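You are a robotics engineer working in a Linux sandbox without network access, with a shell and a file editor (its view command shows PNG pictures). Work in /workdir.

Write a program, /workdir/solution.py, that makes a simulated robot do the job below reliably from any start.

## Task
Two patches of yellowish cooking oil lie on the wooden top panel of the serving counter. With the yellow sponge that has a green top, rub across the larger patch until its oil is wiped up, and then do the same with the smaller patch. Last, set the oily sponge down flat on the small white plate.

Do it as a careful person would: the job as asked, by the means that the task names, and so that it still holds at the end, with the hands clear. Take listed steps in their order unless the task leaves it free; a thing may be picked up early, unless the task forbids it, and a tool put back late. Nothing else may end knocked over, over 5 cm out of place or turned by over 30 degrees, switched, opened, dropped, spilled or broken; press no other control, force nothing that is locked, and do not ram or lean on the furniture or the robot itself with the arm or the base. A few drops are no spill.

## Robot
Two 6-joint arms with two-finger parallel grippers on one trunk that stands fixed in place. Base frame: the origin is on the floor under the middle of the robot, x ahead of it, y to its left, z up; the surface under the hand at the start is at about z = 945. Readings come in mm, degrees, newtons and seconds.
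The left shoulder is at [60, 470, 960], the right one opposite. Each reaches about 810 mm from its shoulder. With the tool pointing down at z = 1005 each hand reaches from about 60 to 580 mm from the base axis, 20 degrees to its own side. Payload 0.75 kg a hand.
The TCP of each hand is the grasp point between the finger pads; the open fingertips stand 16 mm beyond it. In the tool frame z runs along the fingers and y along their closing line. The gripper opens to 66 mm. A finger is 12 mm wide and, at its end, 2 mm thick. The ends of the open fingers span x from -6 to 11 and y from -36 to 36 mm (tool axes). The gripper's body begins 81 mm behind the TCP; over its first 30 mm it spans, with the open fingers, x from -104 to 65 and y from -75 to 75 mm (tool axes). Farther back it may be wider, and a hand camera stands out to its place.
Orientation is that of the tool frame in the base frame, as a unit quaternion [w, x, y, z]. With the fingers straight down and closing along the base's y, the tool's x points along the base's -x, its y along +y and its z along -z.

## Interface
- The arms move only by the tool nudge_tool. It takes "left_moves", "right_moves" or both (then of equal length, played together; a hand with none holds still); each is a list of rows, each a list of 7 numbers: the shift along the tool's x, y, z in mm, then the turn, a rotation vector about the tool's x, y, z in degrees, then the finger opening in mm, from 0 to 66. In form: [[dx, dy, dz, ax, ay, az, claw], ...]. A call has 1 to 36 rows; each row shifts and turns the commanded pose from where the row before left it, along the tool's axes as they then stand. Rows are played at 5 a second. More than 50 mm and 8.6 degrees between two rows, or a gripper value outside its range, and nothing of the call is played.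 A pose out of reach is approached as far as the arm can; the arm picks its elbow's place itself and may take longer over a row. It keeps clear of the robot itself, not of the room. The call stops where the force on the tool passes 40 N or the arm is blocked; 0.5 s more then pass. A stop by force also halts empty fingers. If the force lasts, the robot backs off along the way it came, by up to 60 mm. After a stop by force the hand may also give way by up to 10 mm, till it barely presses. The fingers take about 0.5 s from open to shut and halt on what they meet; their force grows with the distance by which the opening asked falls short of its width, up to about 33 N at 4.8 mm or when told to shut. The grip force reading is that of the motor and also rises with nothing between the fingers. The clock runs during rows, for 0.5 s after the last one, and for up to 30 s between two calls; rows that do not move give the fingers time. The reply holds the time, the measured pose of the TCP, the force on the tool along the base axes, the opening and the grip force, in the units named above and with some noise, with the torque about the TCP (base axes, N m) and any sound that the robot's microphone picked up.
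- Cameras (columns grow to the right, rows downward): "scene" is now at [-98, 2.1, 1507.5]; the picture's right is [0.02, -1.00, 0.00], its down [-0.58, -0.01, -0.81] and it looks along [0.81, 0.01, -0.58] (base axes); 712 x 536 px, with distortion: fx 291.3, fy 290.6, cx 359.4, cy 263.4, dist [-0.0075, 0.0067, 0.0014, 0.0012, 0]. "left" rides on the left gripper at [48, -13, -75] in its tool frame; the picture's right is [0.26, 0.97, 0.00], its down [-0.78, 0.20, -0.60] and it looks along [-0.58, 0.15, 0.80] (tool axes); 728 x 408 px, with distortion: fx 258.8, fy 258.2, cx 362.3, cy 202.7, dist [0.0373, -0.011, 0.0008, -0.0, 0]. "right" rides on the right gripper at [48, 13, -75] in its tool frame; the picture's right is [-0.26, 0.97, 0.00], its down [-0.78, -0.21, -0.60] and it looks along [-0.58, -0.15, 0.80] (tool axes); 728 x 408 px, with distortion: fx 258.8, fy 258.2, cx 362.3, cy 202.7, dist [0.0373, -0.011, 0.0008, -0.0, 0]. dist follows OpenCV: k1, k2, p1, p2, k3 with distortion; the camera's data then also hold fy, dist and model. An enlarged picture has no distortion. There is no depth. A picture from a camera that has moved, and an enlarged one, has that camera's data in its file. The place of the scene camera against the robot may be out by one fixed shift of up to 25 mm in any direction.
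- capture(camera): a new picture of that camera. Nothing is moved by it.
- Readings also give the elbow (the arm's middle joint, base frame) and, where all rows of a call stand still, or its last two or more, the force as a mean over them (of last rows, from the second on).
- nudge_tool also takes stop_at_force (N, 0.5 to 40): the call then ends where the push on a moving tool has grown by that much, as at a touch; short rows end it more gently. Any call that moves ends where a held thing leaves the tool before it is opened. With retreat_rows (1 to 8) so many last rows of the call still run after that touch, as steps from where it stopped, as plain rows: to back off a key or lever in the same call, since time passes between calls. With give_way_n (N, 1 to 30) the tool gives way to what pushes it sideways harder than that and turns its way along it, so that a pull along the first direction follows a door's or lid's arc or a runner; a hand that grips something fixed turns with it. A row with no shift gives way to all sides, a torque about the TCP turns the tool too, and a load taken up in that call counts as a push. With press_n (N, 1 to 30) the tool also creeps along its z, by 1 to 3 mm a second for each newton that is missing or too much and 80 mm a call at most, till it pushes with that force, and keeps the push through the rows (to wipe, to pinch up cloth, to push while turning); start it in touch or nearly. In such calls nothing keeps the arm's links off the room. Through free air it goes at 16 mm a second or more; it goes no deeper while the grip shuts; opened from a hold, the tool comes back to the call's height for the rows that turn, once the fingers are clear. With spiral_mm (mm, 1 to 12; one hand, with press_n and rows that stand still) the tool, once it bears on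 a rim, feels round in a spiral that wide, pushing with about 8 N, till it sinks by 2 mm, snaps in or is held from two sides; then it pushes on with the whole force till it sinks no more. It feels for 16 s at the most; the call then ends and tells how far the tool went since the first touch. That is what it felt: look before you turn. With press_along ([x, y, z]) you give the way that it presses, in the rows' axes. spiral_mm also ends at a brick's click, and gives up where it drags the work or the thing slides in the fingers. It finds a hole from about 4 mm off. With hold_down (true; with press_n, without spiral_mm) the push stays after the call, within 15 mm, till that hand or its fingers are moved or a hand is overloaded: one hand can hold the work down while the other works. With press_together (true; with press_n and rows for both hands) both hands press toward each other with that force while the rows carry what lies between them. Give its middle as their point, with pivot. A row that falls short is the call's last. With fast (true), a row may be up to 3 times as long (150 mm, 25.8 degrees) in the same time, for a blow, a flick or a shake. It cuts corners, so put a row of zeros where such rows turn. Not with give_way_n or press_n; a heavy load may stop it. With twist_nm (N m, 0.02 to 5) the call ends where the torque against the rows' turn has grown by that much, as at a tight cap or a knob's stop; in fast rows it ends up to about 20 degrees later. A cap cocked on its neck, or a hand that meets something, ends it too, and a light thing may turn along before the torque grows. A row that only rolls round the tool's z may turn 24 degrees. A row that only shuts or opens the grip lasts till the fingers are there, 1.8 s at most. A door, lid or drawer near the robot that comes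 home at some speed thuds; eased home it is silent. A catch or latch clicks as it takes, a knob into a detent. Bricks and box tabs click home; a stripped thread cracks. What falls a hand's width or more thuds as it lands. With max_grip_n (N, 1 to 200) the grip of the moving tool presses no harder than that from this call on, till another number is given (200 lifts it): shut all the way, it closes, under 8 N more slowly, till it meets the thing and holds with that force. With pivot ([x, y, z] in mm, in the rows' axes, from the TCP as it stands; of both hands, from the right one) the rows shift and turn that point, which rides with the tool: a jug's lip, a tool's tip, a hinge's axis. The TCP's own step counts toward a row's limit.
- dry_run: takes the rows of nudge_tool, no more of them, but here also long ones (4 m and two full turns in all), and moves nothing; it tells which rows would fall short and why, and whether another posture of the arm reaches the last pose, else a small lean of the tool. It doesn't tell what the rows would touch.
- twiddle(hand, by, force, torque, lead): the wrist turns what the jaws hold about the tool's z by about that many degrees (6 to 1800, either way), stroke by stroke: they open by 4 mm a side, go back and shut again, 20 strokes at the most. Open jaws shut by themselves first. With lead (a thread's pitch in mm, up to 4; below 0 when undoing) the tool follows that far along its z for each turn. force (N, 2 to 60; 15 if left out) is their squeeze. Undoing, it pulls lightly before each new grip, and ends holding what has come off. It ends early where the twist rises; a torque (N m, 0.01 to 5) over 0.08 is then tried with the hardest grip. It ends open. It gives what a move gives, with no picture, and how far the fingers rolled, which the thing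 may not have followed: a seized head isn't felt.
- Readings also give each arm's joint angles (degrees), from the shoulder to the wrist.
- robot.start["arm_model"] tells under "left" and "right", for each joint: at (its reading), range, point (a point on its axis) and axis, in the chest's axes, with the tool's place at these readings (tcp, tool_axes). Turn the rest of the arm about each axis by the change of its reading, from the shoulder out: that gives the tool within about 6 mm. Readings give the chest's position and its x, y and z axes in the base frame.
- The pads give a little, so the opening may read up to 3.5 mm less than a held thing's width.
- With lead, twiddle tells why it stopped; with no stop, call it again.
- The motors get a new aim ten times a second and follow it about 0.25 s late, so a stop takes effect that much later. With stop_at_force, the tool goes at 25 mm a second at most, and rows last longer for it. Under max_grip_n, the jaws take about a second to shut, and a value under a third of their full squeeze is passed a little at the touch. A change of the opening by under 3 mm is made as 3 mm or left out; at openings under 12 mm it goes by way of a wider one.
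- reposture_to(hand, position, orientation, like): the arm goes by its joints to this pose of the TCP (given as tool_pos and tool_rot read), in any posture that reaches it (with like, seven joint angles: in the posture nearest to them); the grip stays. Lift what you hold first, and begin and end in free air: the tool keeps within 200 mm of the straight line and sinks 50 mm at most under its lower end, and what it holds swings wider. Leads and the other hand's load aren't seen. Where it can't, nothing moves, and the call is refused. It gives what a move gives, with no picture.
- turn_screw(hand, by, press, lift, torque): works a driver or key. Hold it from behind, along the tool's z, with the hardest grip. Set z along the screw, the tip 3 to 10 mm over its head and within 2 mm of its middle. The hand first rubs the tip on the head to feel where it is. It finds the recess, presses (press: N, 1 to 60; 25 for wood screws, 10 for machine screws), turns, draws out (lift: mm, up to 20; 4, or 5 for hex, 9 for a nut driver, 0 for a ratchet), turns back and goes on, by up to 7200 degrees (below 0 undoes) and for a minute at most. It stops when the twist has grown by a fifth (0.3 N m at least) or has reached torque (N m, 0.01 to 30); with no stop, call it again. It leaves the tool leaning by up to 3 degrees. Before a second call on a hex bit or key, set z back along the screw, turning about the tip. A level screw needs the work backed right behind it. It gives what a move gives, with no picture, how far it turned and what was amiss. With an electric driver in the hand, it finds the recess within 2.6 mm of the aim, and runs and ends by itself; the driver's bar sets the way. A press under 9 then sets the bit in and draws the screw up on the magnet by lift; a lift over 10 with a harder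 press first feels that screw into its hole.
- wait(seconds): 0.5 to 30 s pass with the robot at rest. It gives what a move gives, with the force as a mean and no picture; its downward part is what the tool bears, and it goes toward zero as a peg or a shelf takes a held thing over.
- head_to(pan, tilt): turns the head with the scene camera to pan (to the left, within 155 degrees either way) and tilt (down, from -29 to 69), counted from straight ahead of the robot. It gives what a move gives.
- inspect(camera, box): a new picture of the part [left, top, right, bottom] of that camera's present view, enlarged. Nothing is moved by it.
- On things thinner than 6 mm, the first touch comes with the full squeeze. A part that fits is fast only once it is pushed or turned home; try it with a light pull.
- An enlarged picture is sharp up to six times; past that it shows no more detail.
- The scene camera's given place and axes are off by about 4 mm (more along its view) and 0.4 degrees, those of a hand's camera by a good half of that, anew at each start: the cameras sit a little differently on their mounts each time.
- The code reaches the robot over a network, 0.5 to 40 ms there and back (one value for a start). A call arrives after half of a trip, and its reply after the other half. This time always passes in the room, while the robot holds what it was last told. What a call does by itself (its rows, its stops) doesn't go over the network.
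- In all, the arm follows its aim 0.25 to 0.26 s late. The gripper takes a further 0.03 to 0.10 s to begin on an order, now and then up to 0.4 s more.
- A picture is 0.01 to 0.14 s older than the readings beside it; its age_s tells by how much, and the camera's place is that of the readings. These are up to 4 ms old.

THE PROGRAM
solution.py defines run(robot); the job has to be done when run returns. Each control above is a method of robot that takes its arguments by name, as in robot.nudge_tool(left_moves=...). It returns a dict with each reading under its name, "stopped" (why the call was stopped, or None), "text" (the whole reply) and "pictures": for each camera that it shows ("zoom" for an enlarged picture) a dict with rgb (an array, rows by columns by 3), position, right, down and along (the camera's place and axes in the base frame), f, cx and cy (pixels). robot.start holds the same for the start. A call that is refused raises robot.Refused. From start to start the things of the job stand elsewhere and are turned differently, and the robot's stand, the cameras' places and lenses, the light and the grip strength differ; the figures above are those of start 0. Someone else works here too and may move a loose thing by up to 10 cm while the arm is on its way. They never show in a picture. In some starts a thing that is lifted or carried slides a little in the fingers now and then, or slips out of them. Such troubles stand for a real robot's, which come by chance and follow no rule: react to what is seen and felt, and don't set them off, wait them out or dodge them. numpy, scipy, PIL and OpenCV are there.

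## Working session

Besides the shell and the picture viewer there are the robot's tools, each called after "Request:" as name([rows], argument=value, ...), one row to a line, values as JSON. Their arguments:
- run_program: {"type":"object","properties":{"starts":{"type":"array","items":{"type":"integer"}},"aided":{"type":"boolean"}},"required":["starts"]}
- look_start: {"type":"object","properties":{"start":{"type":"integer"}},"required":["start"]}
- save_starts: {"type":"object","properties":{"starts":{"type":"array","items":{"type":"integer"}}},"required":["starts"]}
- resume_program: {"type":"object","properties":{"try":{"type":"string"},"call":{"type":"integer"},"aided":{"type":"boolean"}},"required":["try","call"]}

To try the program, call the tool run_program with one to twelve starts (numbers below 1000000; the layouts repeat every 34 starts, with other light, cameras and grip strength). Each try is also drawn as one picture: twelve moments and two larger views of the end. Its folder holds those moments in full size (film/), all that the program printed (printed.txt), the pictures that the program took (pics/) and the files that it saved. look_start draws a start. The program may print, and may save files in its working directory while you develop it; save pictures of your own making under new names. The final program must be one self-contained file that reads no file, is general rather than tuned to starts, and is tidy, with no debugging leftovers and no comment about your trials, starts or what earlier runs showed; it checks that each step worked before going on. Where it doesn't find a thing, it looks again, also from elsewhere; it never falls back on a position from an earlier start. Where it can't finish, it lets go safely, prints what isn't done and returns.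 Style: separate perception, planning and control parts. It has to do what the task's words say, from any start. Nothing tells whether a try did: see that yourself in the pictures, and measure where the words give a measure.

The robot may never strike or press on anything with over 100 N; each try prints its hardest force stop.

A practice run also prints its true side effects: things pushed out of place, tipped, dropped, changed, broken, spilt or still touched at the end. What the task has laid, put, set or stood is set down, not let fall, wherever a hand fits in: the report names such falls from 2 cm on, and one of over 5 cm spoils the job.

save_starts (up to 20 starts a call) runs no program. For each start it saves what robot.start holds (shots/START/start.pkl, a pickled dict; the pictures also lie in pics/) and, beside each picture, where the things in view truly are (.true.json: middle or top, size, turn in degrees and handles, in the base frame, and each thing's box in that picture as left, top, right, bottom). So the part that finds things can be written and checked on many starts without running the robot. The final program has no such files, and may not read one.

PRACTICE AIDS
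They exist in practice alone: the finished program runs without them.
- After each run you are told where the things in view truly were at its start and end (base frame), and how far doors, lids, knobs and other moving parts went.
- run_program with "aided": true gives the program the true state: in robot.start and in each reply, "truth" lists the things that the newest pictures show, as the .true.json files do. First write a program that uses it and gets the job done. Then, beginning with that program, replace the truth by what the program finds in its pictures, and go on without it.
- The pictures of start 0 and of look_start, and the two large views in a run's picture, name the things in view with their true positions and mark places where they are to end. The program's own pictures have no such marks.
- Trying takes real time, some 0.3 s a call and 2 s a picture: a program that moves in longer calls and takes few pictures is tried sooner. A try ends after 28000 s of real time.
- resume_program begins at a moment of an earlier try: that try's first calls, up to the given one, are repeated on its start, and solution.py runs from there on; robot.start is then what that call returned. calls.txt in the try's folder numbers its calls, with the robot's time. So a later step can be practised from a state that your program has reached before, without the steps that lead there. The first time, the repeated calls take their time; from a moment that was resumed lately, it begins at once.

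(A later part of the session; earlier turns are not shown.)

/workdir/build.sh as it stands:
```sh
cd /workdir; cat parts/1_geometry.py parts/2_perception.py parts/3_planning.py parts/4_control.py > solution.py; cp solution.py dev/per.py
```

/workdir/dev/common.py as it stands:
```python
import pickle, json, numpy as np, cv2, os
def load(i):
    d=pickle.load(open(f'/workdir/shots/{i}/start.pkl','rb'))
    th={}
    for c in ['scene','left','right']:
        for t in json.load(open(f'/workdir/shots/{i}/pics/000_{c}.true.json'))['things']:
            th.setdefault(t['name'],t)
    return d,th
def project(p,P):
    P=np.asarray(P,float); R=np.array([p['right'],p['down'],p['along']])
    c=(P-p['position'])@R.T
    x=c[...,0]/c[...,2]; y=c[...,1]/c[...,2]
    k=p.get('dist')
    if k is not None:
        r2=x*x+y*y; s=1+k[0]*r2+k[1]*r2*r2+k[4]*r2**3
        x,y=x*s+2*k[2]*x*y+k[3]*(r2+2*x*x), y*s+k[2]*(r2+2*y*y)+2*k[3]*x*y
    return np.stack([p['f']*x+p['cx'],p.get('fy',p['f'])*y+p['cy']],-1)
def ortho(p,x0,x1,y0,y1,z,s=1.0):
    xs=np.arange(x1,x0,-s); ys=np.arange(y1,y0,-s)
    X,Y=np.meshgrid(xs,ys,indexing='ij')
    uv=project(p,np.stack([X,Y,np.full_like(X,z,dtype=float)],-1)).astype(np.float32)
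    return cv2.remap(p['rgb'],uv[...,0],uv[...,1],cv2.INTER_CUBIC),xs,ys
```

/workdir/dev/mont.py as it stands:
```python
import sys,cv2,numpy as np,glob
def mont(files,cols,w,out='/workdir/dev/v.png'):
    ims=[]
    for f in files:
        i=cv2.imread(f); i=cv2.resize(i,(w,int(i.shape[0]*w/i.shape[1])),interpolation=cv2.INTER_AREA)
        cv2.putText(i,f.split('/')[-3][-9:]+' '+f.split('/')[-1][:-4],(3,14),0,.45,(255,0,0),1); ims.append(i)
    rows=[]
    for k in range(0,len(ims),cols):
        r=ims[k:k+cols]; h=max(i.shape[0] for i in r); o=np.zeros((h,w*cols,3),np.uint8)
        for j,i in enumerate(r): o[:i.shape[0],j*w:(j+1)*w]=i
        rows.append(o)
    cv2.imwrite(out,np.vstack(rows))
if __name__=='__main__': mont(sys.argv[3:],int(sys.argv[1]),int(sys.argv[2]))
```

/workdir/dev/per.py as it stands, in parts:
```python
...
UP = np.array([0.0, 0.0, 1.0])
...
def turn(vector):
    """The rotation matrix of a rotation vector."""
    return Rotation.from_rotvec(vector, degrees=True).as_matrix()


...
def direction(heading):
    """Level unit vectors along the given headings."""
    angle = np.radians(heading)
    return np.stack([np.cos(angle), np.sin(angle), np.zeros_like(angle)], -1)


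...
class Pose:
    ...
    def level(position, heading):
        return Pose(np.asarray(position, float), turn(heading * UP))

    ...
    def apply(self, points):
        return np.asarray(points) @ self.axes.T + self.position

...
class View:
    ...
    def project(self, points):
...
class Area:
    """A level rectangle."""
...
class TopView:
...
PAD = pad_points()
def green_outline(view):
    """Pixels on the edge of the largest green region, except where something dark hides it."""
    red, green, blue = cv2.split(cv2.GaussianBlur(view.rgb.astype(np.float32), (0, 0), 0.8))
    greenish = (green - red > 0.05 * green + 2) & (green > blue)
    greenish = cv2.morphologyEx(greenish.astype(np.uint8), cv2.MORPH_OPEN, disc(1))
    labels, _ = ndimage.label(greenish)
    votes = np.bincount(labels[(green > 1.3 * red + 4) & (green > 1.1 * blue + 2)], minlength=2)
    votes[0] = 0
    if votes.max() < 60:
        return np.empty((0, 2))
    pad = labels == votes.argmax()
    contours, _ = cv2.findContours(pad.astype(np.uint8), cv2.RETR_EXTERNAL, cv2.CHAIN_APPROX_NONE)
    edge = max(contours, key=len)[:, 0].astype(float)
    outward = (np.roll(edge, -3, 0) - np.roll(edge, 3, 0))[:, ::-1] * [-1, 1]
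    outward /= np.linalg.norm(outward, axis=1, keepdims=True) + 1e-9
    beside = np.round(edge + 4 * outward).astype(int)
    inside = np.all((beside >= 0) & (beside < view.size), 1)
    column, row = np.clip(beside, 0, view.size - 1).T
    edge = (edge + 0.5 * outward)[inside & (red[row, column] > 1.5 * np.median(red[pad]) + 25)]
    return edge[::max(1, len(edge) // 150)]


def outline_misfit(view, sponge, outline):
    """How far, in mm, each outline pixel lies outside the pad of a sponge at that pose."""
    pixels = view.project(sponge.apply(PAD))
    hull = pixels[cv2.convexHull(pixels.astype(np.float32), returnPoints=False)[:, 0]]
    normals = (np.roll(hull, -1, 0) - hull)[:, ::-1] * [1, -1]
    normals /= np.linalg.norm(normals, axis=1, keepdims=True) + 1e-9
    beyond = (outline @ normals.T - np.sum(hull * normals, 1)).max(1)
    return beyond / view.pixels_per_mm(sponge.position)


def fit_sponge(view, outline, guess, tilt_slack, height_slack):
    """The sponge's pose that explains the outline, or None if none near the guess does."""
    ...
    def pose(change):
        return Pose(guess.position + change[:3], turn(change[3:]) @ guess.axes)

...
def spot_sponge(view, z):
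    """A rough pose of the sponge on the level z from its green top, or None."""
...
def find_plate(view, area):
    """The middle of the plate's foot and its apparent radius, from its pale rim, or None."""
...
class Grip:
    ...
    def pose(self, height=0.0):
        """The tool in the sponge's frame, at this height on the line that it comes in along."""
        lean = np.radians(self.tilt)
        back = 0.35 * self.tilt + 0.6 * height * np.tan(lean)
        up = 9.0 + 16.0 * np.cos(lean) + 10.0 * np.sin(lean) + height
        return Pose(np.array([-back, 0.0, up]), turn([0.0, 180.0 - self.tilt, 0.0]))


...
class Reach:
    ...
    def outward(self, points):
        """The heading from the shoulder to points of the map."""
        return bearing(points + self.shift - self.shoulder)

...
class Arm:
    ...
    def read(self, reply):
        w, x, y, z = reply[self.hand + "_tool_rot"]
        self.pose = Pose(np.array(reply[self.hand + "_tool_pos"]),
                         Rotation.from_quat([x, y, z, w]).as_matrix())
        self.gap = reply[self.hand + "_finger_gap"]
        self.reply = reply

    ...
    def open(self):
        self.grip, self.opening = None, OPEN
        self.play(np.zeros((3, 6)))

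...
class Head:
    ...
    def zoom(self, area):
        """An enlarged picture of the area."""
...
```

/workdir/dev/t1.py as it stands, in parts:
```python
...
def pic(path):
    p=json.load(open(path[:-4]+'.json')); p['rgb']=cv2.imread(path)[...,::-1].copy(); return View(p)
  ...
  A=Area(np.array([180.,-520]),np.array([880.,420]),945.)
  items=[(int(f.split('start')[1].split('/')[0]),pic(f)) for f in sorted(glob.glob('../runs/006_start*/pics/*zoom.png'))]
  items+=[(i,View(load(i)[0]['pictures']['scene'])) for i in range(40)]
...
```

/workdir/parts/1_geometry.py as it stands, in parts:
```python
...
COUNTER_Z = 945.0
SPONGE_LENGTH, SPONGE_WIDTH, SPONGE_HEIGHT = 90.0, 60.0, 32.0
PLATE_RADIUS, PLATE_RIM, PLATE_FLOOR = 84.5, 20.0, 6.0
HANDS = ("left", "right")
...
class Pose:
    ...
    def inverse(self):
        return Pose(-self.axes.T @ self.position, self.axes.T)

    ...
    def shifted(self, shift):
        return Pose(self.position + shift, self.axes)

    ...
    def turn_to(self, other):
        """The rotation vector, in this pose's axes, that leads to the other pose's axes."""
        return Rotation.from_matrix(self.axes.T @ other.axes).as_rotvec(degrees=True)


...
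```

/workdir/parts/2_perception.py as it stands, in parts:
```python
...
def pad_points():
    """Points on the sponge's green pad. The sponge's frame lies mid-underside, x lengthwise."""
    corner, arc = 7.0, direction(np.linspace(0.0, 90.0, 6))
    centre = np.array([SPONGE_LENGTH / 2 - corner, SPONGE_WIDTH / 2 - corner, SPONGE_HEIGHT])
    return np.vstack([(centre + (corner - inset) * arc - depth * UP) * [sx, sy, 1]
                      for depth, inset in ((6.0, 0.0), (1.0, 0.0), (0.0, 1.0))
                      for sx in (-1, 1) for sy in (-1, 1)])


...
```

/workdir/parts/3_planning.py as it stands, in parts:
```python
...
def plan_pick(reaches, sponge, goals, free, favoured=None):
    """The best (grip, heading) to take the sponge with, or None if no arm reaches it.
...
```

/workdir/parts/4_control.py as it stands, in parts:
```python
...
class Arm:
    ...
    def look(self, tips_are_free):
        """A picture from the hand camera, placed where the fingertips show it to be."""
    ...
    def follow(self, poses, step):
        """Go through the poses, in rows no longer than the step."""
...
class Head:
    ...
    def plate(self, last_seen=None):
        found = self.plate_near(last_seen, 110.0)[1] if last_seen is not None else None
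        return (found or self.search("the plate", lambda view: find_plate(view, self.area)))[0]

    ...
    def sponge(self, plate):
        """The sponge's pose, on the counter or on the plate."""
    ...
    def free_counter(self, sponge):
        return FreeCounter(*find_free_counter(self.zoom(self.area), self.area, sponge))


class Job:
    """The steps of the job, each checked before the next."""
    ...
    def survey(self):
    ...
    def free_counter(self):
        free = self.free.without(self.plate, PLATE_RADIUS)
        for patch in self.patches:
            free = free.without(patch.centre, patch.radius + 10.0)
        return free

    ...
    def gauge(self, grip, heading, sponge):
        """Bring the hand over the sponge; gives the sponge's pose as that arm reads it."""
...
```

View /workdir/runs/007_start2/film.png

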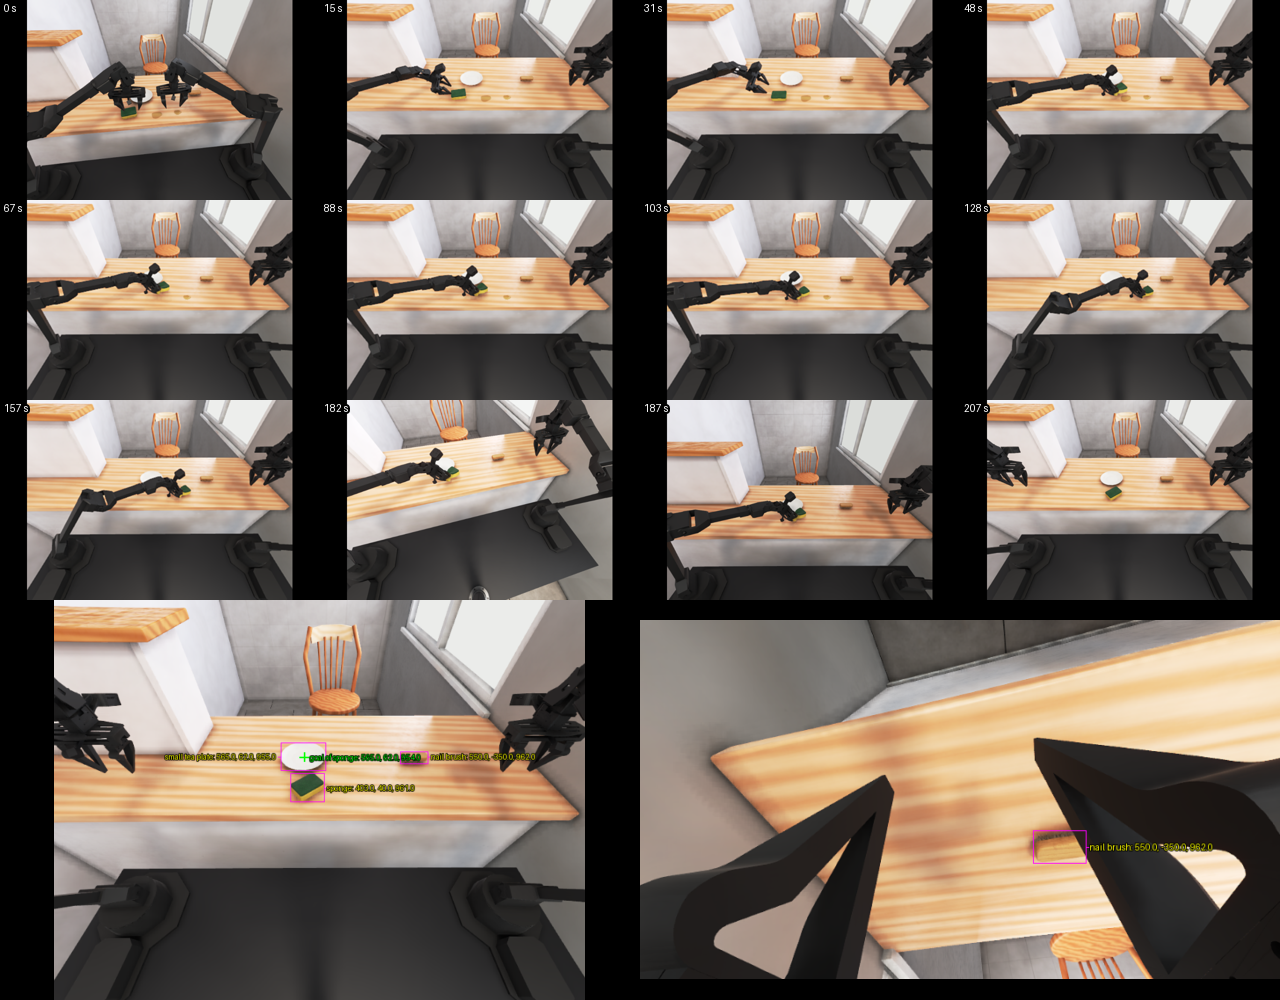

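```bash
cd /workdir && python3 dev/mont.py 2 640 runs/007_start2/pics/0{23,25,27,49}_left.png && sed -n 10,32p runs/007_start2/calls.txt | cut -c1-200
```

```text
10 9.2 s inspect
11 9.2 s inspect
12 9.3 s inspect
13 13.3 s nudge_tool
14 13.3 s capture
15 13.3 s inspect
16 15.1 s nudge_tool
17 15.1 s capture
18 16.3 s nudge_tool
19 16.3 s capture
20 17.4 s nudge_tool
21 17.4 s capture
22 18.7 s nudge_tool
23 18.7 s capture
24 20.1 s nudge_tool
25 20.1 s capture
26 22.2 s nudge_tool
27 26.0 s nudge_tool
28 26.0 s inspect
29 26.0 s inspect
30 26.0 s inspect
31 26.1 s inspect
32 30.6 s nudge_tool
```

View /workdir/dev/v.png

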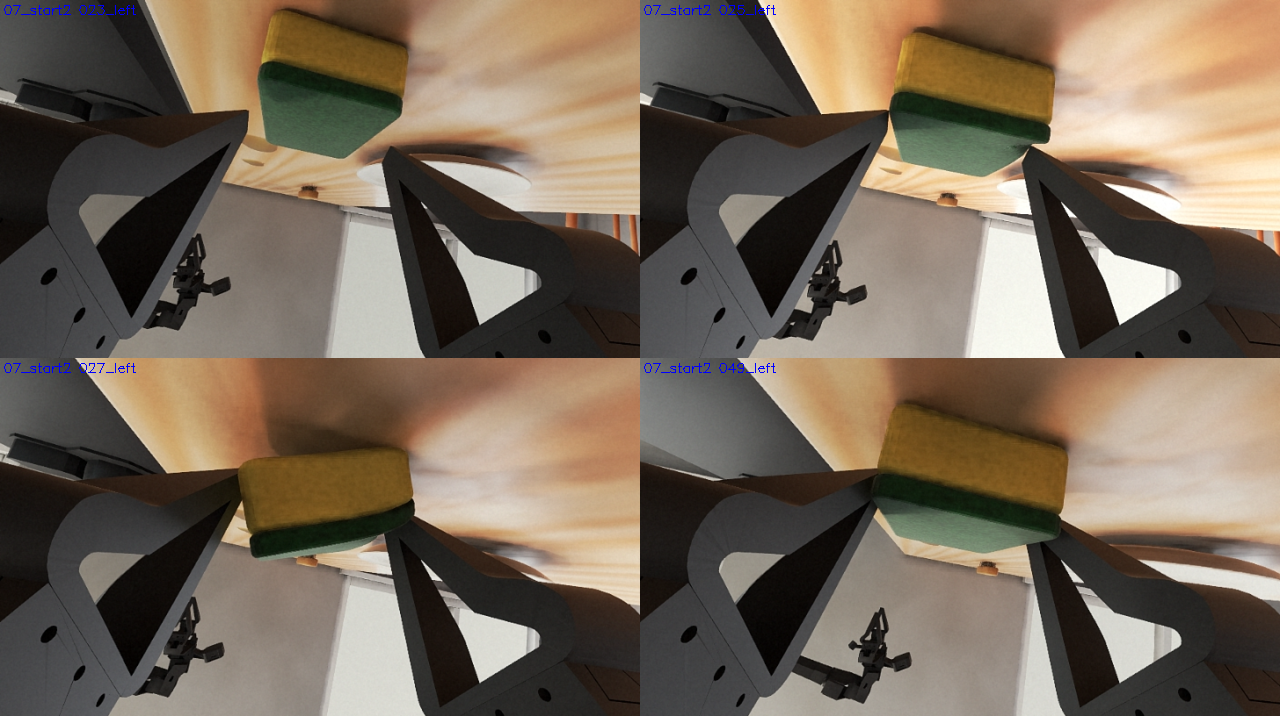

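```bash
cd /workdir/dev && cat > t6.py <<'E'
from t1 import *
import sys
np.set_printoptions(precision=1,suppress=True,linewidth=200)
def overlay(v,s,o,name,pad=40,k=3):
    px=v.project(s.apply(PAD)); hull=cv2.convexHull(px.astype(np.float32))[:,0]
    lo=np.maximum(px.min(0)-pad,0).astype(int); hi=(px.max(0)+pad).astype(int)
    im=cv2.resize(v.rgb[lo[1]:hi[1],lo[0]:hi[0],::-1],None,fx=k,fy=k,interpolation=cv2.INTER_CUBIC)
    cv2.polylines(im,[np.round((hull-lo+.5)*k-.5).astype(np.int32)],True,(0,0,255),1)
    for p in o: cv2.circle(im,tuple(np.round((p-lo+.5)*k-.5).astype(int)),1,(255,255,0),-1)
    cv2.imwrite(name,im)
for j,(f,z) in enumerate((('007_start0/pics/012',946),('007_start2/pics/012',933))):
    v=pic(f'../runs/{f}_zoom.png'); g=spot_sponge(v,z); o=green_outline(v)
    s=fit_sponge(v,o,g,.01,.001); s2=fit_sponge(v,o,g,.5,30)
    print(v.focal,g.position,s and s.position,s2.position,np.abs(outline_misfit(v,s2,o)).mean(), s2.axes[:,2]*57)
    overlay(v,s or g,o,f'o{j}.png',k=2)
E
python3 t6.py; cd ..; python3 dev/mont.py 2 700 dev/o0.png dev/o1.png; python3 -c "
import json,glob
print({tuple(t['size']) for f in glob.glob('shots/*/pics/000_scene.true.json') for t in json.load(open(f))['things'] if t['name']=='sponge'})"
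```

```text
[1735.6 1735.6] [353.8 201.  946. ] None [328.4 190.1 974.7] 0.11060605115405772 [ 0.6 -0.  57. ]
[1817.3 1817.3] [406.4 146.4 933. ] None [390.  141.4 951.5] 0.11381217537302936 [-1.3 -0.  57. ]Traceback (most recent call last):
  File "/workdir/dev/mont.py", line 13, in <module>
    if __name__=='__main__': mont(sys.argv[3:],int(sys.argv[1]),int(sys.argv[2]))
                             ~~~~^^^^^^^^^^^^^^^^^^^^^^^^^^^^^^^^^^^^^^^^^^^^^^^^
  File "/workdir/dev/mont.py", line 6, in mont
    cv2.putText(i,f.split('/')[-3][-9:]+' '+f.split('/')[-1][:-4],(3,14),0,.45,(255,0,0),1); ims.append(i)
                  ~~~~~~~~~~~~^^^^
IndexError: list index out of range
Traceback (most recent call last):
  File "<string>", line 3, in <module>
    print({tuple(t['size']) for f in glob.glob('shots/*/pics/000_scene.true.json') for t in json.load(open(f))['things'] if t['name']=='sponge'})
                 ~^^^^^^^^
KeyError: 'size'
```

View /workdir/dev/v.png

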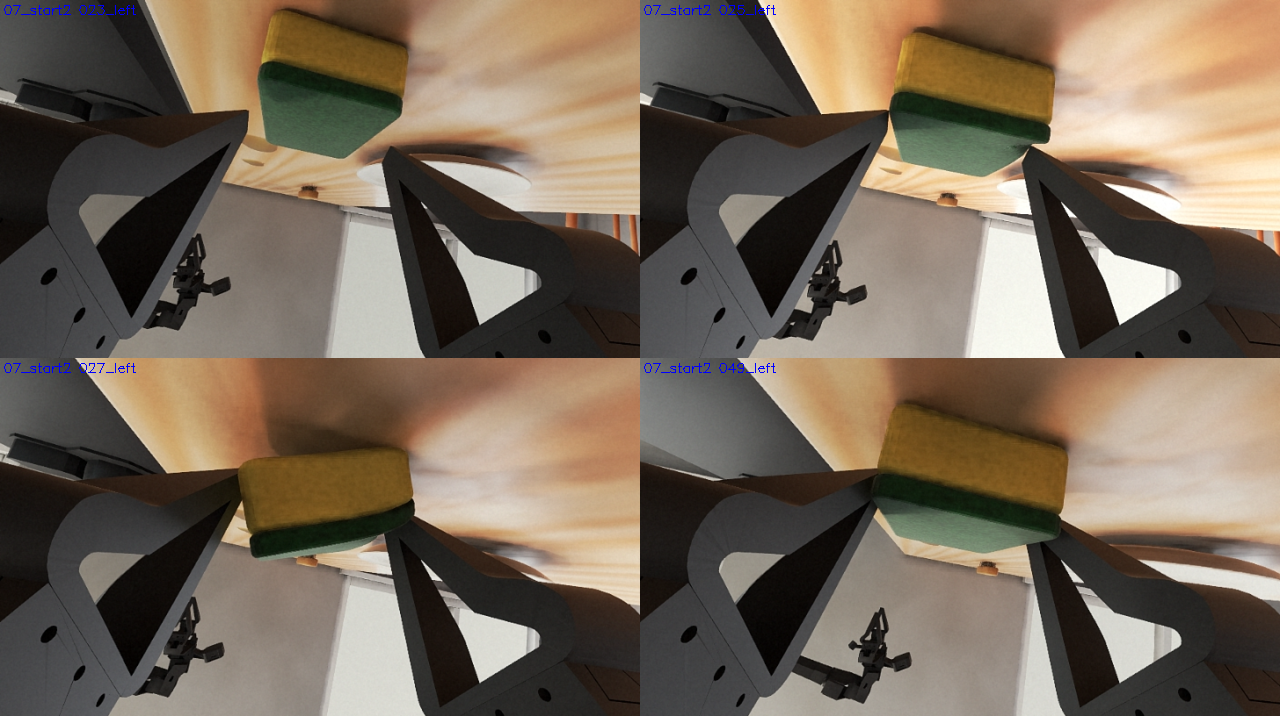

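```bash
cd /workdir && python3 dev/mont.py 2 700 /workdir/dev/o0.png /workdir/dev/o1.png; head -c 700 shots/0/pics/000_left.true.json; echo; cat runs/007_start0/pics/012_zoom.json; cat runs/007_start0/pics/006_scene.json
```

```text
{"time_s": 0.0, "things": [{"name": "sponge", "centre": [356.0, 199.0, 961.0], "corners": [[404.0, 174.0, 962.0], [397.0, 234.0, 948.0], [308.0, 224.0, 948.0], [315.0, 164.0, 948.0]], "top_z": 977.0, "box": [347, 75, 436, 187]}, {"name": "small tea plate", "centre": [543.0, -51.0, 955.0], "size": [170.0, 167.0, 20.0], "yaw": -113.0, "tilt": 0, "foot_top_z": [945.0, 965.0], "box": [96, 236, 156, 256]}, {"name": "nail brush", "centre": [500.0, -300.0, 962.0], "size": [95.0, 36.0, 34.0], "yaw": -90.0, "tilt": 0, "foot_top_z": [945.0, 979.0]}]}
{"position": [-110.6, 0.1, 1485.4], "right": [0.0005, -1.0, 0.0], "down": [-0.7424, -0.0004, -0.67], "along": [0.67, 0.0003, -0.7424], "f": 1735.6, "cx": 881.2, "cy": 209.7, "age_s": 0.076}{"position": [-110.6, 0.1, 1485.4], "right": [0.0005, -1.0, 0.0], "down": [-0.7424, -0.0004, -0.67], "along": [0.67, 0.0003, -0.7424], "f": 291.3, "cx": 359.4, "cy": 263.4, "fy": 290.6, "dist": [-0.0075, 0.0067, 0.0014, 0.0012, 0], "model": "radial", "age_s": 0.071}
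```

View /workdir/dev/v.png

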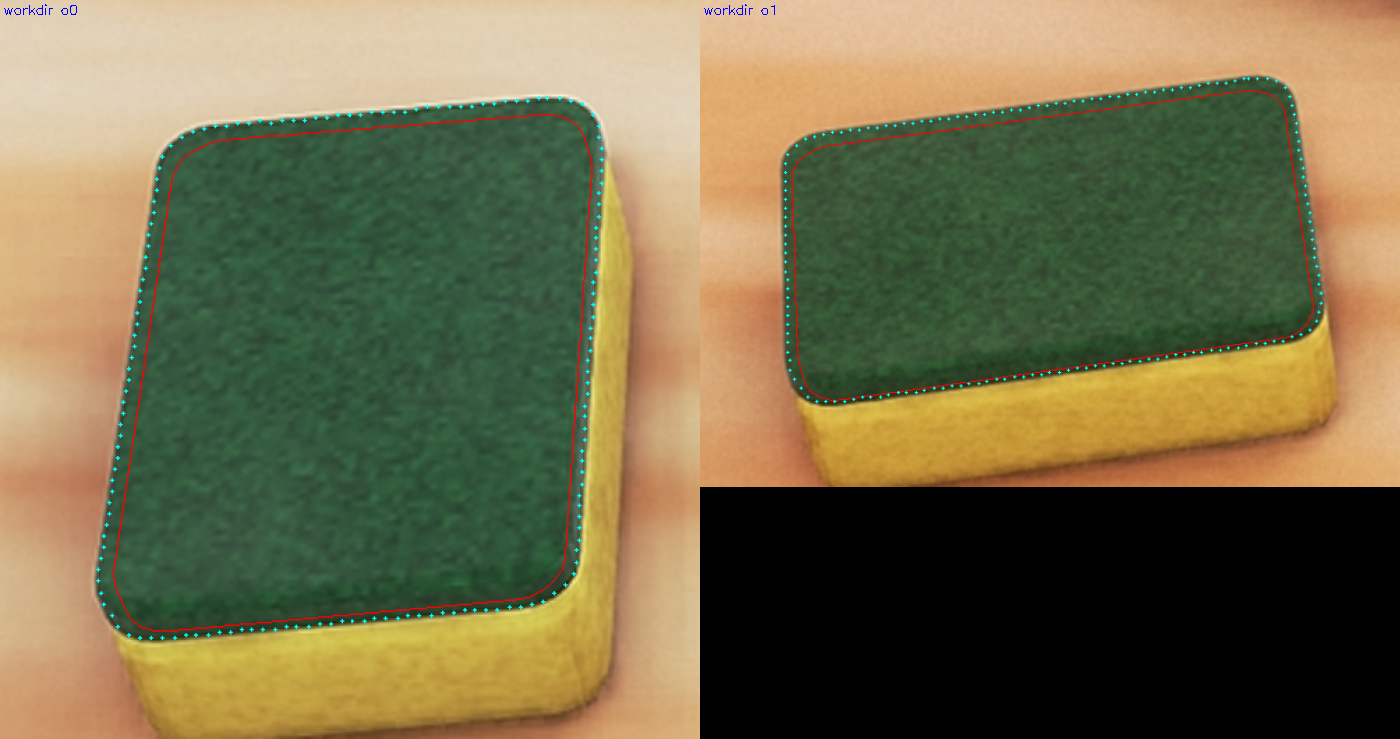

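```bash
cd /workdir/dev && cat > t7.py <<'E'
import per
from t1 import *
np.set_printoptions(precision=1,suppress=True,linewidth=200)
def pad(L,W,t=6.,corner=7.):
    arc=direction(np.linspace(0,90,6)); c=np.array([L/2-corner,W/2-corner,32.])
    return np.vstack([(c+(corner-i)*arc-d*UP)*[sx,sy,1] for d,i in((t,0),(1,0),(0,1)) for sx in(-1,1) for sy in(-1,1)])
A=Area(np.array([180.,-520]),np.array([880.,420]),945.)
items=[(int(f.split('start')[1].split('/')[0]),pic(f)) for f in sorted(glob.glob('../runs/006_start*/pics/*zoom.png'))]
items+=[(0,pic('../runs/007_start0/pics/007_zoom.png')),(2,pic('../runs/007_start2/pics/007_zoom.png'))]
for i,v in items:
    d,th=load(i); z=945.
    c=np.array(th['sponge']['corners']); dims=np.linalg.norm((c-np.roll(c,1,0))[:,:2],axis=1)
    D=np.linalg.norm(np.subtract(th['sponge']['centre'],th['small tea plate']['centre'])[:2])
    o=green_outline(v)
    for it in range(3):
        A.z=z; pl,r=find_plate(v,A); s=spot_sponge(v,z)
        def err(x):
            per.PAD=pad(x[3],x[4]); return outline_misfit(v,Pose.level([x[0],x[1],z],x[2]),o)
        f=least_squares(err,[*s.position[:2],s.heading,90,60],loss='soft_l1',f_scale=.3)
        k=D/np.linalg.norm(f.x[:2]-pl[:2]); zz=z; z-=(k-1)*(v.pose.position[2]-z-25)
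    print(i,'z %.1f'%zz,'D %.0f'%D,'r %.1f'%r,f.x[3:],dims,'rms %.2f'%f.fun.std(),th['small tea plate']['size'],th['sponge']['top_z'],c[:,2],(pl-th['small tea plate']['centre'])[:2])
E
python3 t7.py
```

```text
1 z 934.6 D 341 r 85.6 [91.6 62.4] [90.2 60.1 90.2 60.1] rms 0.43 [170.0, 167.0, 20.0] 977.0 [962. 948. 948. 948.] [ 3.7 -9.3]
12 z 950.8 D 253 r 85.9 [91.4 61.1] [59.1 89.5 59.1 89.5] rms 0.36 [170.0, 167.0, 20.0] 977.0 [948. 948. 948. 974.] [-10.   -6.1]
15 z 932.6 D 343 r 85.9 [92.9 62.8] [89.1 60.4 89.1 60.4] rms 0.45 [170.0, 167.0, 20.0] 977.0 [962. 948. 948. 948.] [-0.3  1.2]
19 z 944.0 D 437 r 85.6 [92.5 62.7] [89.6 60.2 89.6 60.2] rms 0.38 [170.0, 167.0, 20.0] 977.0 [948. 948. 962. 948.] [-1.4  7.3]
23 z 941.1 D 222 r 86.1 [91.1 61.5] [59.8 89.3 59.8 89.3] rms 0.46 [170.0, 167.0, 20.0] 977.0 [962. 974. 948. 948.] [-8. -3.]
26 z 943.4 D 241 r 86.3 [90.  60.3] [89.8 60.7 89.8 60.7] rms 0.49 [170.0, 167.0, 20.0] 977.0 [974. 962. 948. 962.] [13.4 16.6]
27 z 925.1 D 364 r 85.6 [89.8 60.6] [60.  89.6 60.  89.6] rms 0.38 [170.0, 167.0, 20.0] 977.0 [948. 962. 948. 948.] [12.9 10.3]
31 z 940.6 D 292 r 85.3 [92.1 61.7] [60.  89.1 60.1 90.1] rms 0.41 [170.0, 167.0, 20.0] 977.0 [948. 962. 948. 948.] [ -3.6 -14.8]
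32 z 948.3 D 219 r 85.8 [90.9 60.8] [59.5 89.2 59.5 89.2] rms 0.43 [170.0, 167.0, 20.0] 977.0 [948. 948. 962. 974.] [2.9 8.8]
4 z 934.1 D 222 r 85.3 [91.7 61.9] [59.5 89.2 59.5 89.2] rms 0.36 [170.0, 167.0, 20.0] 977.0 [948. 974. 948. 948.] [  7.5 -12.8]
8 z 942.9 D 290 r 85.6 [91.6 61.5] [89.6 60.2 89.6 60.2] rms 0.39 [170.0, 167.0, 20.0] 977.0 [962. 948. 948. 948.] [ 2.4 14.3]
9 z 938.3 D 289 r 85.4 [91.7 61.9] [90. 60. 90. 60.] rms 0.37 [170.0, 167.0, 20.0] 977.0 [962. 948. 948. 948.] [-12.4  -1.6]
0 z 945.7 D 312 r 85.7 [93.4 62.2] [89.6 60.4 89.6 60.4] rms 0.48 [170.0, 167.0, 20.0] 977.0 [962. 948. 948. 948.] [1.1 4.1]
2 z 934.2 D 186 r 85.5 [90.1 59.1] [60.  89.6 59.8 90.6] rms 0.52 [170.0, 167.0, 20.0] 977.0 [962. 974. 962. 948.] [12.3 10.5]
```

```bash
cd /workdir && sed -n 12,30p runs/007_start0/calls.txt; cat parts/1_geometry.py parts/2_perception.py parts/3_planning.py parts/4_control.py | sed '/^def run(robot)/,$d' > dev/lib.py; cat dev/lib.py - > solution.py <<'E'
def run(robot):
    import pickle
    r=robot.nudge_tool(left_moves=[[0]*6+[66]])
    log=[]
    def show(t):
        r2=robot.capture(camera='left')
        s=[t for t in r2['truth'] if t['name']=='sponge'][0]
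        print(t,r['left_tool_pos'],r['left_finger_gap'],s['centre'],s['top_z'],s['corners'])
    show(0)
    for d in [3]*4+[-3]*8+[3]*4:
        r=robot.nudge_tool(left_moves=[[0,d,0,0,0,0,66],[0]*6+[66]])
        show(d)
E
```

```text
12 8.9 s inspect
13 12.2 s nudge_tool
14 12.2 s capture
15 12.2 s inspect
16 14.6 s nudge_tool
17 14.6 s capture
18 15.7 s nudge_tool
19 15.7 s capture
20 16.9 s nudge_tool
21 16.9 s capture
22 18.2 s nudge_tool
23 18.3 s capture
24 19.6 s nudge_tool
25 19.6 s capture
26 23.8 s nudge_tool
27 24.9 s nudge_tool
28 26.0 s nudge_tool
29 29.1 s nudge_tool
30 30.2 s nudge_tool
```

Request:
resume_program(try="007_start0", call=25, aided=true)

```text
start 0: the program ran to its end; ended at 35 s after 34 calls; force stops 0; side effects: sponge is still touched; sponge was laid on the spill, not wiped over it; picture: runs/008_start0/film.png
truly, at the start (base frame, mm): sponge middle [356.0, 199.0, 961.0]; small tea plate middle [543.0, -51.0, 955.0], turned -113.0 degrees; nail brush middle [500.0, -300.0, 962.0], turned -90.0 degrees
truly, at the end (base frame, mm): sponge middle [364.0, 196.0, 961.0]; small tea plate middle [543.0, -51.0, 955.0], turned -113.0 degrees; nail brush middle [500.0, -300.0, 962.0], turned -90.0 degrees
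[404.0, 174.0, 962.0], [397.0, 234.0, 948.0], [308.0, 224.0, 948.0], [315.0, 164.0, 948.0]]
3 [343.4, 207.8, 968.7] 65.9 [356.0, 200.0, 961.0] 977.0 [[404.0, 174.0, 948.0], [398.0, 234.0, 948.0], [309.0, 225.0, 948.0], [314.0, 166.0, 948.0]]
3 [342.5, 211.4, 964.7] 65.9 [357.0, 203.0, 961.0] 977.0 [[403.0, 176.0, 948.0], [400.0, 236.0, 974.0], [310.0, 231.0, 948.0], [314.0, 171.0, 948.0]]
3 [342.1, 213.3, 962.8] 65.9 [357.0, 205.0, 961.0] 977.0 [[403.0, 177.0, 948.0], [401.0, 237.0, 962.0], [311.0, 233.0, 948.0], [313.0, 173.0, 948.0]]
3 [341.9, 215.4, 962.7] 65.9 [357.0, 207.0, 961.0] 977.0 [[402.0, 178.0, 962.0], [401.0, 238.0, 974.0], [312.0, 236.0, 948.0], [313.0, 176.0, 948.0]]
-3 [342.0, 215.6, 962.7] 65.9 [357.0, 207.0, 961.0] 977.0 [[403.0, 178.0, 962.0], [401.0, 238.0, 974.0], [312.0, 236.0, 948.0], [313.0, 176.0, 948.0]]
-3 [342.3, 215.0, 964.1] 65.9 [358.0, 207.0, 962.0] 978.0 [[404.0, 178.0, 974.0], [402.0, 238.0, 974.0], [312.0, 235.0, 949.0], [314.0, 175.0, 949.0]]
-3 [343.9, 212.2, 966.0] 65.9 [359.0, 204.0, 962.0] 978.0 [[405.0, 176.0, 974.0], [402.0, 237.0, 949.0], [313.0, 233.0, 949.0], [315.0, 172.0, 974.0]]
-3 [343.8, 208.7, 966.5] 65.9 [360.0, 202.0, 962.0] 978.0 [[406.0, 175.0, 974.0], [402.0, 235.0, 949.0], [313.0, 229.0, 950.0], [317.0, 168.0, 974.0]]
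-3 [343.5, 206.1, 966.6] 65.9 [360.0, 199.0, 962.0] 978.0 [[408.0, 174.0, 974.0], [402.0, 234.0, 949.0], [313.0, 225.0, 950.0], [318.0, 165.0, 974.0]]
-3 [344.0, 203.2, 966.8] 65.9 [361.0, 197.0, 962.0] 978.0 [[409.0, 172.0, 974.0], [402.0, 232.0, 949.0], [313.0, 222.0, 950.0], [320.0, 162.0, 974.0]]
-3 [344.7, 200.6, 966.8] 65.9 [362.0, 194.0, 962.0] 978.0 [[410.0, 170.0, 974.0], [403.0, 230.0, 950.0], [314.0, 219.0, 950.0], [321.0, 159.0, 974.0]]
-3 [345.1, 196.9, 966.0] 65.9 [363.0, 191.0, 961.0] 977.0 [[412.0, 168.0, 974.0], [403.0, 227.0, 949.0], [314.0, 215.0, 949.0], [323.0, 155.0, 974.0]]
3 [345.1, 196.8, 966.0] 65.9 [363.0, 191.0, 961.0] 977.0 [[412.0, 168.0, 974.0], [403.0, 227.0, 949.0], [314.0, 215.0, 949.0], [323.0, 155.0, 974.0]]
3 [345.3, 198.2, 964.8] 65.9 [363.0, 192.0, 961.0] 977.0 [[412.0, 168.0, 948.0], [403.0, 228.0, 974.0], [314.0, 215.0, 948.0], [323.0, 156.0, 974.0]]
3 [344.4, 200.3, 962.7] 65.9 [364.0, 193.0, 961.0] 977.0 [[411.0, 168.0, 948.0], [405.0, 227.0, 974.0], [316.0, 218.0, 948.0], [322.0, 159.0, 974.0]]
3 [343.7, 203.7, 962.8] 65.9 [364.0, 196.0, 961.0] 977.0 [[411.0, 169.0, 948.0], [407.0, 229.0, 974.0], [317.0, 223.0, 974.0], [321.0, 163.0, 974.0]]
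```

```bash
cd /workdir && python3 - <<'E'
p='parts/2_perception.py'; s=open(p).read()
a=s.index("    beside = np.round(edge + 4 * outward)"); b=s.index("def outline_misfit")
s=s[:a]+'''    steps = np.arange(-2.75, 4.5, 0.5)
    across = edge[:, None] + outward[:, None] * steps[:, None]
    profile = ndimage.map_coordinates(red, [across[..., 1], across[..., 0]], order=1)
    inner, outer = profile[:, :1], profile[:, -1:]
    clear = outer[:, 0] > 1.5 * np.median(red[pad]) + 25
    risen = np.clip((profile - inner) / np.maximum(outer - inner, 1.0), 0.0, 1.0)
    edge = (edge + outward * (4.5 - 0.5 * risen.sum(1, keepdims=True)))[clear]
    return edge[::max(1, len(edge) // 150)]


'''+s[b:]
open(p,'w').write(s)
E
sh build.sh; cd dev; python3 t7.py | cut -c1-50; cat > t8.py <<'E'
import per
from t1 import *
np.set_printoptions(precision=2,suppress=True,linewidth=200)
def pad(L,W,t=6.,corner=7.,bev=1.):
    arc=direction(np.linspace(0,90,6)); c=np.array([L/2-corner,W/2-corner,32.])
    return np.vstack([(c+(corner-i)*arc-d*UP)*[sx,sy,1] for d,i in((t,0),(bev,0),(.3*bev,.3*bev),(0,bev)) for sx in(-1,1) for sy in(-1,1)])
for f,z in (('007_start0/pics/012',945.7),('007_start2/pics/012',934.2),('007_start2/pics/033',934.2)):
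    v=pic(f'../runs/{f}_zoom.png'); s=spot_sponge(v,z); o=green_outline(v)
    def err(x):
        per.PAD=pad(*x[3:]); return np.r_[outline_misfit(v,Pose.level([x[0],x[1],z],x[2]),o),(x[5:]-[6,7,1.5])*.05]
    r=least_squares(err,[*s.position[:2],s.heading,90,60,6,7,1.5],loss='soft_l1',f_scale=.3); print(r.x[3:],r.fun.std())
for run,ns in (('007_start0',(15,18,20,22)),('007_start2',(15,19,21,23,37,40,42,44))):
    vs=[pic(f) for f in sorted(glob.glob(f'../runs/{run}/pics/*left.png'))[1:]]
    vs=vs[:4] if run[-1]=='0' else vs[:4]+vs[6:10]
    os_=[green_outline(v) for v in vs]; per.PAD=pad(94,63)
    ss=[]
    for k,(v,o) in enumerate(zip(vs,os_)):
        g=Pose.level([351,211,944],6) if run[-1]=='0' else Pose.level([391,145,945],-79) if k<4 else Pose.level([379,140,945],-89)
        ss.append(fit_sponge(v,o,g,5,15))
    def err(x):
        per.PAD=pad(94,*x[:4]); return np.concatenate([outline_misfit(v,Pose(s.position+d[:3],turn(d[3:])@s.axes),o) for v,o,s,d in zip(vs,os_,ss,x[4:].reshape(-1,6))])
    r=least_squares(err,np.r_[63,6,7,1.5,np.zeros(6*len(vs))],loss='soft_l1',f_scale=.3,max_nfev=30); print(r.x[:4],r.fun.std())
    print(np.array([s.position for s in ss])+r.x[4:].reshape(-1,6)[:,:3])
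E
python3 t8.py
```

```text
1 z 934.7 D 341 r 85.6 [95.1 64.7] [90.2 60.1 90.2
12 z 950.1 D 253 r 85.8 [93.4 63.4] [59.1 89.5 59.
15 z 933.0 D 343 r 85.9 [95.3 64.1] [89.1 60.4 89.
19 z 944.3 D 437 r 85.5 [93.6 64.2] [89.6 60.2 89.
23 z 941.7 D 222 r 86.0 [94.5 63.5] [59.8 89.3 59.
26 z 943.6 D 241 r 86.4 [95.4 63.5] [89.8 60.7 89.
27 z 925.1 D 364 r 85.6 [94.1 64. ] [60.  89.6 60.
31 z 940.6 D 292 r 85.3 [94.8 63.5] [60.  89.1 60.
32 z 948.4 D 219 r 85.7 [93.5 64.4] [59.5 89.2 59.
4 z 934.4 D 222 r 85.2 [94.5 64.3] [59.5 89.2 59.5
8 z 942.6 D 290 r 85.6 [94.  64.6] [89.6 60.2 89.6
9 z 938.0 D 289 r 85.5 [94.  63.9] [90. 60. 90. 60
0 z 946.6 D 312 r 85.5 [94.5 63.6] [89.6 60.4 89.6
2 z 933.7 D 186 r 85.7 [93.5 64.1] [60.  89.6 59.8
[94.63 63.75  5.27  7.57 -0.23] 0.04060291379030794
[92.91 64.57  4.84  7.54 -0.41] 0.036635220738566295
[93.05 63.97  5.45  7.54 -0.29] 0.04711243554956628
[62.81  5.86  7.97  0.85] 0.11257241180203352
[[356.11 213.72 942.78]
 [357.06 212.45 942.78]
 [357.79 212.05 942.35]
 [358.49 211.59 942.7 ]]
[62.57  5.53  8.45  0.68] 0.0948530513350403
[[393.44 135.78 947.3 ]
 [394.95 135.62 946.99]
 [395.63 135.38 946.81]
 [396.29 135.66 946.55]
 [379.57 130.59 948.9 ]
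 [380.26 130.37 948.09]
 [380.79 130.24 947.96]
 [381.14 130.31 947.25]]
```

```bash
cd /workdir && python3 - <<'E'
p='parts/1_geometry.py'; s=open(p).read()
s=s.replace("= 90.0, 60.0, 32.0","= 94.3, 63.7, 32.0").replace("= 84.5, 20.0, 6.0","= 85.6, 20.0, 6.0")
open(p,'w').write(s)
p='parts/2_perception.py'; s=open(p).read()
s=s.replace("corner, arc = 7.0,","corner, arc = 7.8,").replace("((6.0, 0.0), (1.0, 0.0), (0.0, 1.0))","((5.6, 0.0), (0.6, 0.0), (0.0, 0.6))")
open(p,'w').write(s)
E
cat > exp.sh <<'E'
cd /workdir; cat parts/1_geometry.py parts/2_perception.py parts/3_planning.py parts/4_control.py | sed '/^def run(robot)/,$d' | cat - $1 > solution.py
E
cat > dev/e1.py <<'E'
def run(robot):
    np.set_printoptions(precision=1,suppress=True,linewidth=200)
    job=Job(robot); job.survey()
    job.plate=job.head.plate(); sponge=job.head.sponge(job.plate); job.free=job.head.free_counter(sponge)
    grip,heading=plan_pick(job.reaches,sponge,job.goals,job.free_counter()); print(grip,sponge.position)
    arm=job.arms[grip.hand]; seen=job.gauge(grip,heading,sponge)
    def step(h,off):
        nonlocal seen
        arm.follow([seen@grip.pose(h).shifted(np.array([0,off,0]))],8.)
        v=arm.look(h>30); o=green_outline(v); s=fit_sponge(v,o,seen,1.5,3.)
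        if s is None: return None,None,None
        d=np.r_[seen.axes.T@(s.position-seen.position),seen.turn_to(s)]
        if h>20: seen=s
        return (s.inverse()@arm.pose).position-grip.pose(h).position,d,np.abs(outline_misfit(v,s,o)).max()
    def tru():
        r=robot.wait(seconds=.5)
        t=[t for t in r['truth'] if t['name']=='sponge']
        return t and (t[0]['centre'],t[0]['top_z'])
    for off in (0,1,-1,2,-2,3,-3):
        step(40,off);step(33,off)
        for k in range(6):
            e,_,m0=step(27,off)
            if e is not None and abs(e[1]-off)<.5 and abs(e[2])<2.5: break
        t0=tru(); e2,d,m=step(16,off); t1=tru()
        print(off,k,'pre',e,'post',e2,'d',d,'m %.1f'%(m0 or -1),m and round(m,1),t0,t1)
    step(50,0)
E
sh exp.sh dev/e1.py
```

```text
(no output)
```

Request:
run_program(starts=[2,12,10], aided=true)

```text
start 2: the program ran to its end; ended at 75 s after 113 calls; force stops 0; side effects: sponge was laid on the spill, not wiped over it; picture: runs/009_start2/film.png
truly, at the start (base frame, mm): sponge middle [395.0, 138.0, 961.0]; small tea plate middle [565.0, 62.0, 955.0], turned 119.0 degrees; nail brush middle [550.0, -350.0, 962.0], turned -90.0 degrees
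truly, at the end (base frame, mm): sponge middle [374.0, 131.0, 961.0]; small tea plate middle [565.0, 62.0, 955.0], turned 119.0 degrees; nail brush middle [550.0, -350.0, 962.0], turned -90.0 degrees
DBG level 930.4260495806946 [(array([388., -32., 930.]), np.float64(3208.0)), (array([ 396., -171.,  930.]), np.float64(1560.0))]
Grip(hand='left', tilt=38.0) [410.6 147.4 930.5]
DBG gauge [-16.9  -8.9  16. ] [-3.3 -0.5  1. ] 1
0 2 pre [-1.  -0.4 -1.7] post [-0.9  0.5  3.1] d [ 0.3  1.2  0.1  0.2 -0.1 -0.1] m 0.5 0.7 ([395.0, 138.0, 961.0], 977.0) ([396.0, 138.0, 961.0], 977.0)
1 4 pre [-0.1  0.7 -0.7] post [-1.5  2.1  1.6] d [0.4 0.6 0.3 0.7 0.5 0.7] m 0.7 4.0 ([396.0, 138.0, 961.0], 977.0) ([396.0, 138.0, 961.0], 978.0)
-1 3 pre [ 1.1 -0.9 -1.7] post [-0.8 -1.7  6.1] d [-0.   0.1 -0.4 -0.1 -0.1  0. ] m 0.4 0.6 ([385.0, 132.0, 961.0], 977.0) ([385.0, 132.0, 961.0], 977.0)
2 2 pre [ 0.7  2.  -0.5] post [-2.1  1.2  7.6] d [ 0.2  0.1 -0.2  0.  -0.   0. ] m 0.7 0.6 ([385.0, 132.0, 961.0], 977.0) ([385.0, 132.0, 961.0], 977.0)
-2 0 pre [-1.3 -2.   2. ] post [-0.8 -3.  12.2] d [-0.  -0.  -0.1 -0.  -0.   0. ] m 0.6 0.8 ([385.0, 133.0, 961.0], 977.0) ([385.0, 133.0, 961.0], 977.0)
3 1 pre [1.4 3.1 1.3] post [-0.8  3.6  0.2] d [0.1 0.6 0.3 1.7 0.1 0.4] m 0.6 4.1 ([385.0, 133.0, 961.0], 977.0) ([385.0, 133.0, 962.0], 979.0)
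-3 1 pre [ 1.1 -3.3 -0.3] post [-0.6 -3.5  1.9] d [ 0.3  0.1 -0.2 -0.8 -0.  -0.1] m 0.9 4.4 ([374.0, 131.0, 961.0], 977.0) ([374.0, 131.0, 961.0], 977.0)

start 12: the program ran to its end; ended at 79 s after 123 calls; force stops 0; side effects: sponge was laid on the spill, not wiped over it; picture: runs/009_start12/film.png
truly, at the start (base frame, mm): sponge middle [336.0, 260.0, 961.0]; small tea plate middle [578.0, 186.0, 955.0], turned 110.0 degrees; nail brush middle [500.0, -200.0, 962.0], turned -90.0 degrees
truly, at the end (base frame, mm): sponge middle [330.0, 276.0, 961.0]; small tea plate middle [578.0, 186.0, 955.0], turned 110.0 degrees; nail brush middle [500.0, -200.0, 962.0], turned -90.0 degrees
DBG level 947.912111363711 [(array([313., 103., 948.]), np.float64(3188.0)), (array([322., -35., 948.]), np.float64(1592.0))]
Grip(hand='left', tilt=20.0) [327.9 254.2 947.9]
DBG gauge [8.6 2.6 0. ] [-0.3 -0.5 -0. ] 2
0 1 pre [ 0.2  0.3 -1.4] post [ 0.7 -0.6  2.2] d [ 0.  -0.1 -0.3  0.  -0.   0. ] m 0.6 1.0 ([336.0, 260.0, 961.0], 977.0) ([336.0, 260.0, 961.0], 977.0)
1 5 pre [-0.8  1.3 -1.3] post [ 4.6 -0.2  6.5] d [ 0.  -0.2  0.  -0.   0.1 -0. ] m 0.9 1.0 ([335.0, 261.0, 961.0], 977.0) ([335.0, 261.0, 961.0], 977.0)
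-1 2 pre [ 0.9 -1.1  1.5] post [-0.5 -1.2 -0.9] d [-0.4 -0.2 -0.1 -0.2  0.  -0.6] m 0.6 2.0 ([335.0, 261.0, 961.0], 977.0) ([335.0, 261.0, 961.0], 977.0)
2 2 pre [ 0.1  2.  -0.4] post [-1.3  2.3  7.3] d [-0.2 -0.3  0.1 -0.   0.  -0. ] m 0.6 0.6 ([326.0, 268.0, 961.0], 977.0) ([326.0, 268.0, 961.0], 977.0)
-2 2 pre [ 0.4 -1.9  1. ] post [-1.9 -2.1  4.6] d [ 0.3 -0.1  0.3 -1.5 -0.  -0. ] m 0.6 0.9 ([325.0, 268.0, 961.0], 977.0) ([325.0, 268.0, 962.0], 978.0)
3 5 pre [ 0.1  4.4 -0.7] post [-0.3  3.8  2.1] d [ 0.  -0.1  0.5  2.   0.5  0.5] m 0.4 1.9 ([328.0, 273.0, 961.0], 977.0) ([328.0, 273.0, 962.0], 979.0)
-3 1 pre [ 0.6 -3.5  2. ] post [ 0.  -3.   5.5] d [ 0.1  0.1 -0.3 -0.5  0.  -0.2] m 0.5 1.0 ([328.0, 270.0, 961.0], 977.0) ([328.0, 270.0, 961.0], 977.0)

start 10: the program ran to its end; ended at 76 s after 116 calls; force stops 0; side effects: sponge was laid on the spill, not wiped over it; picture: runs/009_start10/film.png
truly, at the start (base frame, mm): sponge middle [394.0, -26.0, 961.0]; small tea plate middle [571.0, -264.0, 955.0], turned -73.0 degrees; nail brush middle [500.0, -500.0, 962.0], turned -90.0 degrees
truly, at the end (base frame, mm): sponge middle [394.0, -27.0, 961.0]; small tea plate middle [571.0, -264.0, 955.0], turned -73.0 degrees
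DBG level 948.5498695455599 [(array([ 310., -192.,  949.]), np.float64(3060.0)), (array([ 317., -332.,  949.]), np.float64(1408.0))]
Grip(hand='right', tilt=10.0) [382.1 -26.2 949. ]
DBG gauge [19.9 -6.9 -5.2] [-3.4 -1.3 -1. ] 2
0 3 pre [-0.9  0.2  0.2] post [-0.8  1.9  4.5] d [-0.1  0.2  0.2  0.4 -0.2  0.2] m 0.7 1.7 ([394.0, -26.0, 961.0], 977.0) ([394.0, -26.0, 961.0], 977.0)
1 2 pre [ 0.5  1.2 -2. ] post [-0.1  3.1 -2.5] d [ 0.2  0.8  0.3  2.5 -0.4  0.4] m 0.7 7.2 ([394.0, -26.0, 961.0], 977.0) ([394.0, -27.0, 962.0], 979.0)
-1 3 pre [-0.4 -0.6  0.2] post [-0.7  0.3 -0.5] d [-0.5  0.2  0.  -0.  -0.1  0.1] m 0.7 0.6 ([394.0, -27.0, 961.0], 977.0) ([394.0, -27.0, 961.0], 977.0)
2 0 pre [-0.3  2.   0.4] post [ 0.1  3.3 -1.7] d [-0.2  0.8  0.   2.5 -0.1  0.6] m 0.7 6.2 ([394.0, -27.0, 961.0], 977.0) ([394.0, -28.0, 962.0], 979.0)
-2 1 pre [-0.5 -2.4 -1.8] post [-1.2  0.2  1.3] d [-0.2  0.1 -0.4 -0.  -0.1  0.2] m 0.6 0.6 ([394.0, -27.0, 961.0], 977.0) ([394.0, -27.0, 961.0], 977.0)
3 5 pre [-0.3  1.5  3.1] post [-0.   3.8  5.1] d [-0.3  0.1 -0.3  0.  -0.2  0. ] m 0.6 1.8 ([394.0, -26.0, 961.0], 977.0) ([394.0, -26.0, 961.0], 977.0)
-3 1 pre [ 0.4 -3.  -1.2] post [-0.6 -3.8  3. ] d [ 0.2  0.3 -0.1 -0.8 -0.1  0. ] m 0.7 1.8 ([394.0, -27.0, 961.0], 977.0) ([394.0, -27.0, 961.0], 977.0)
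```

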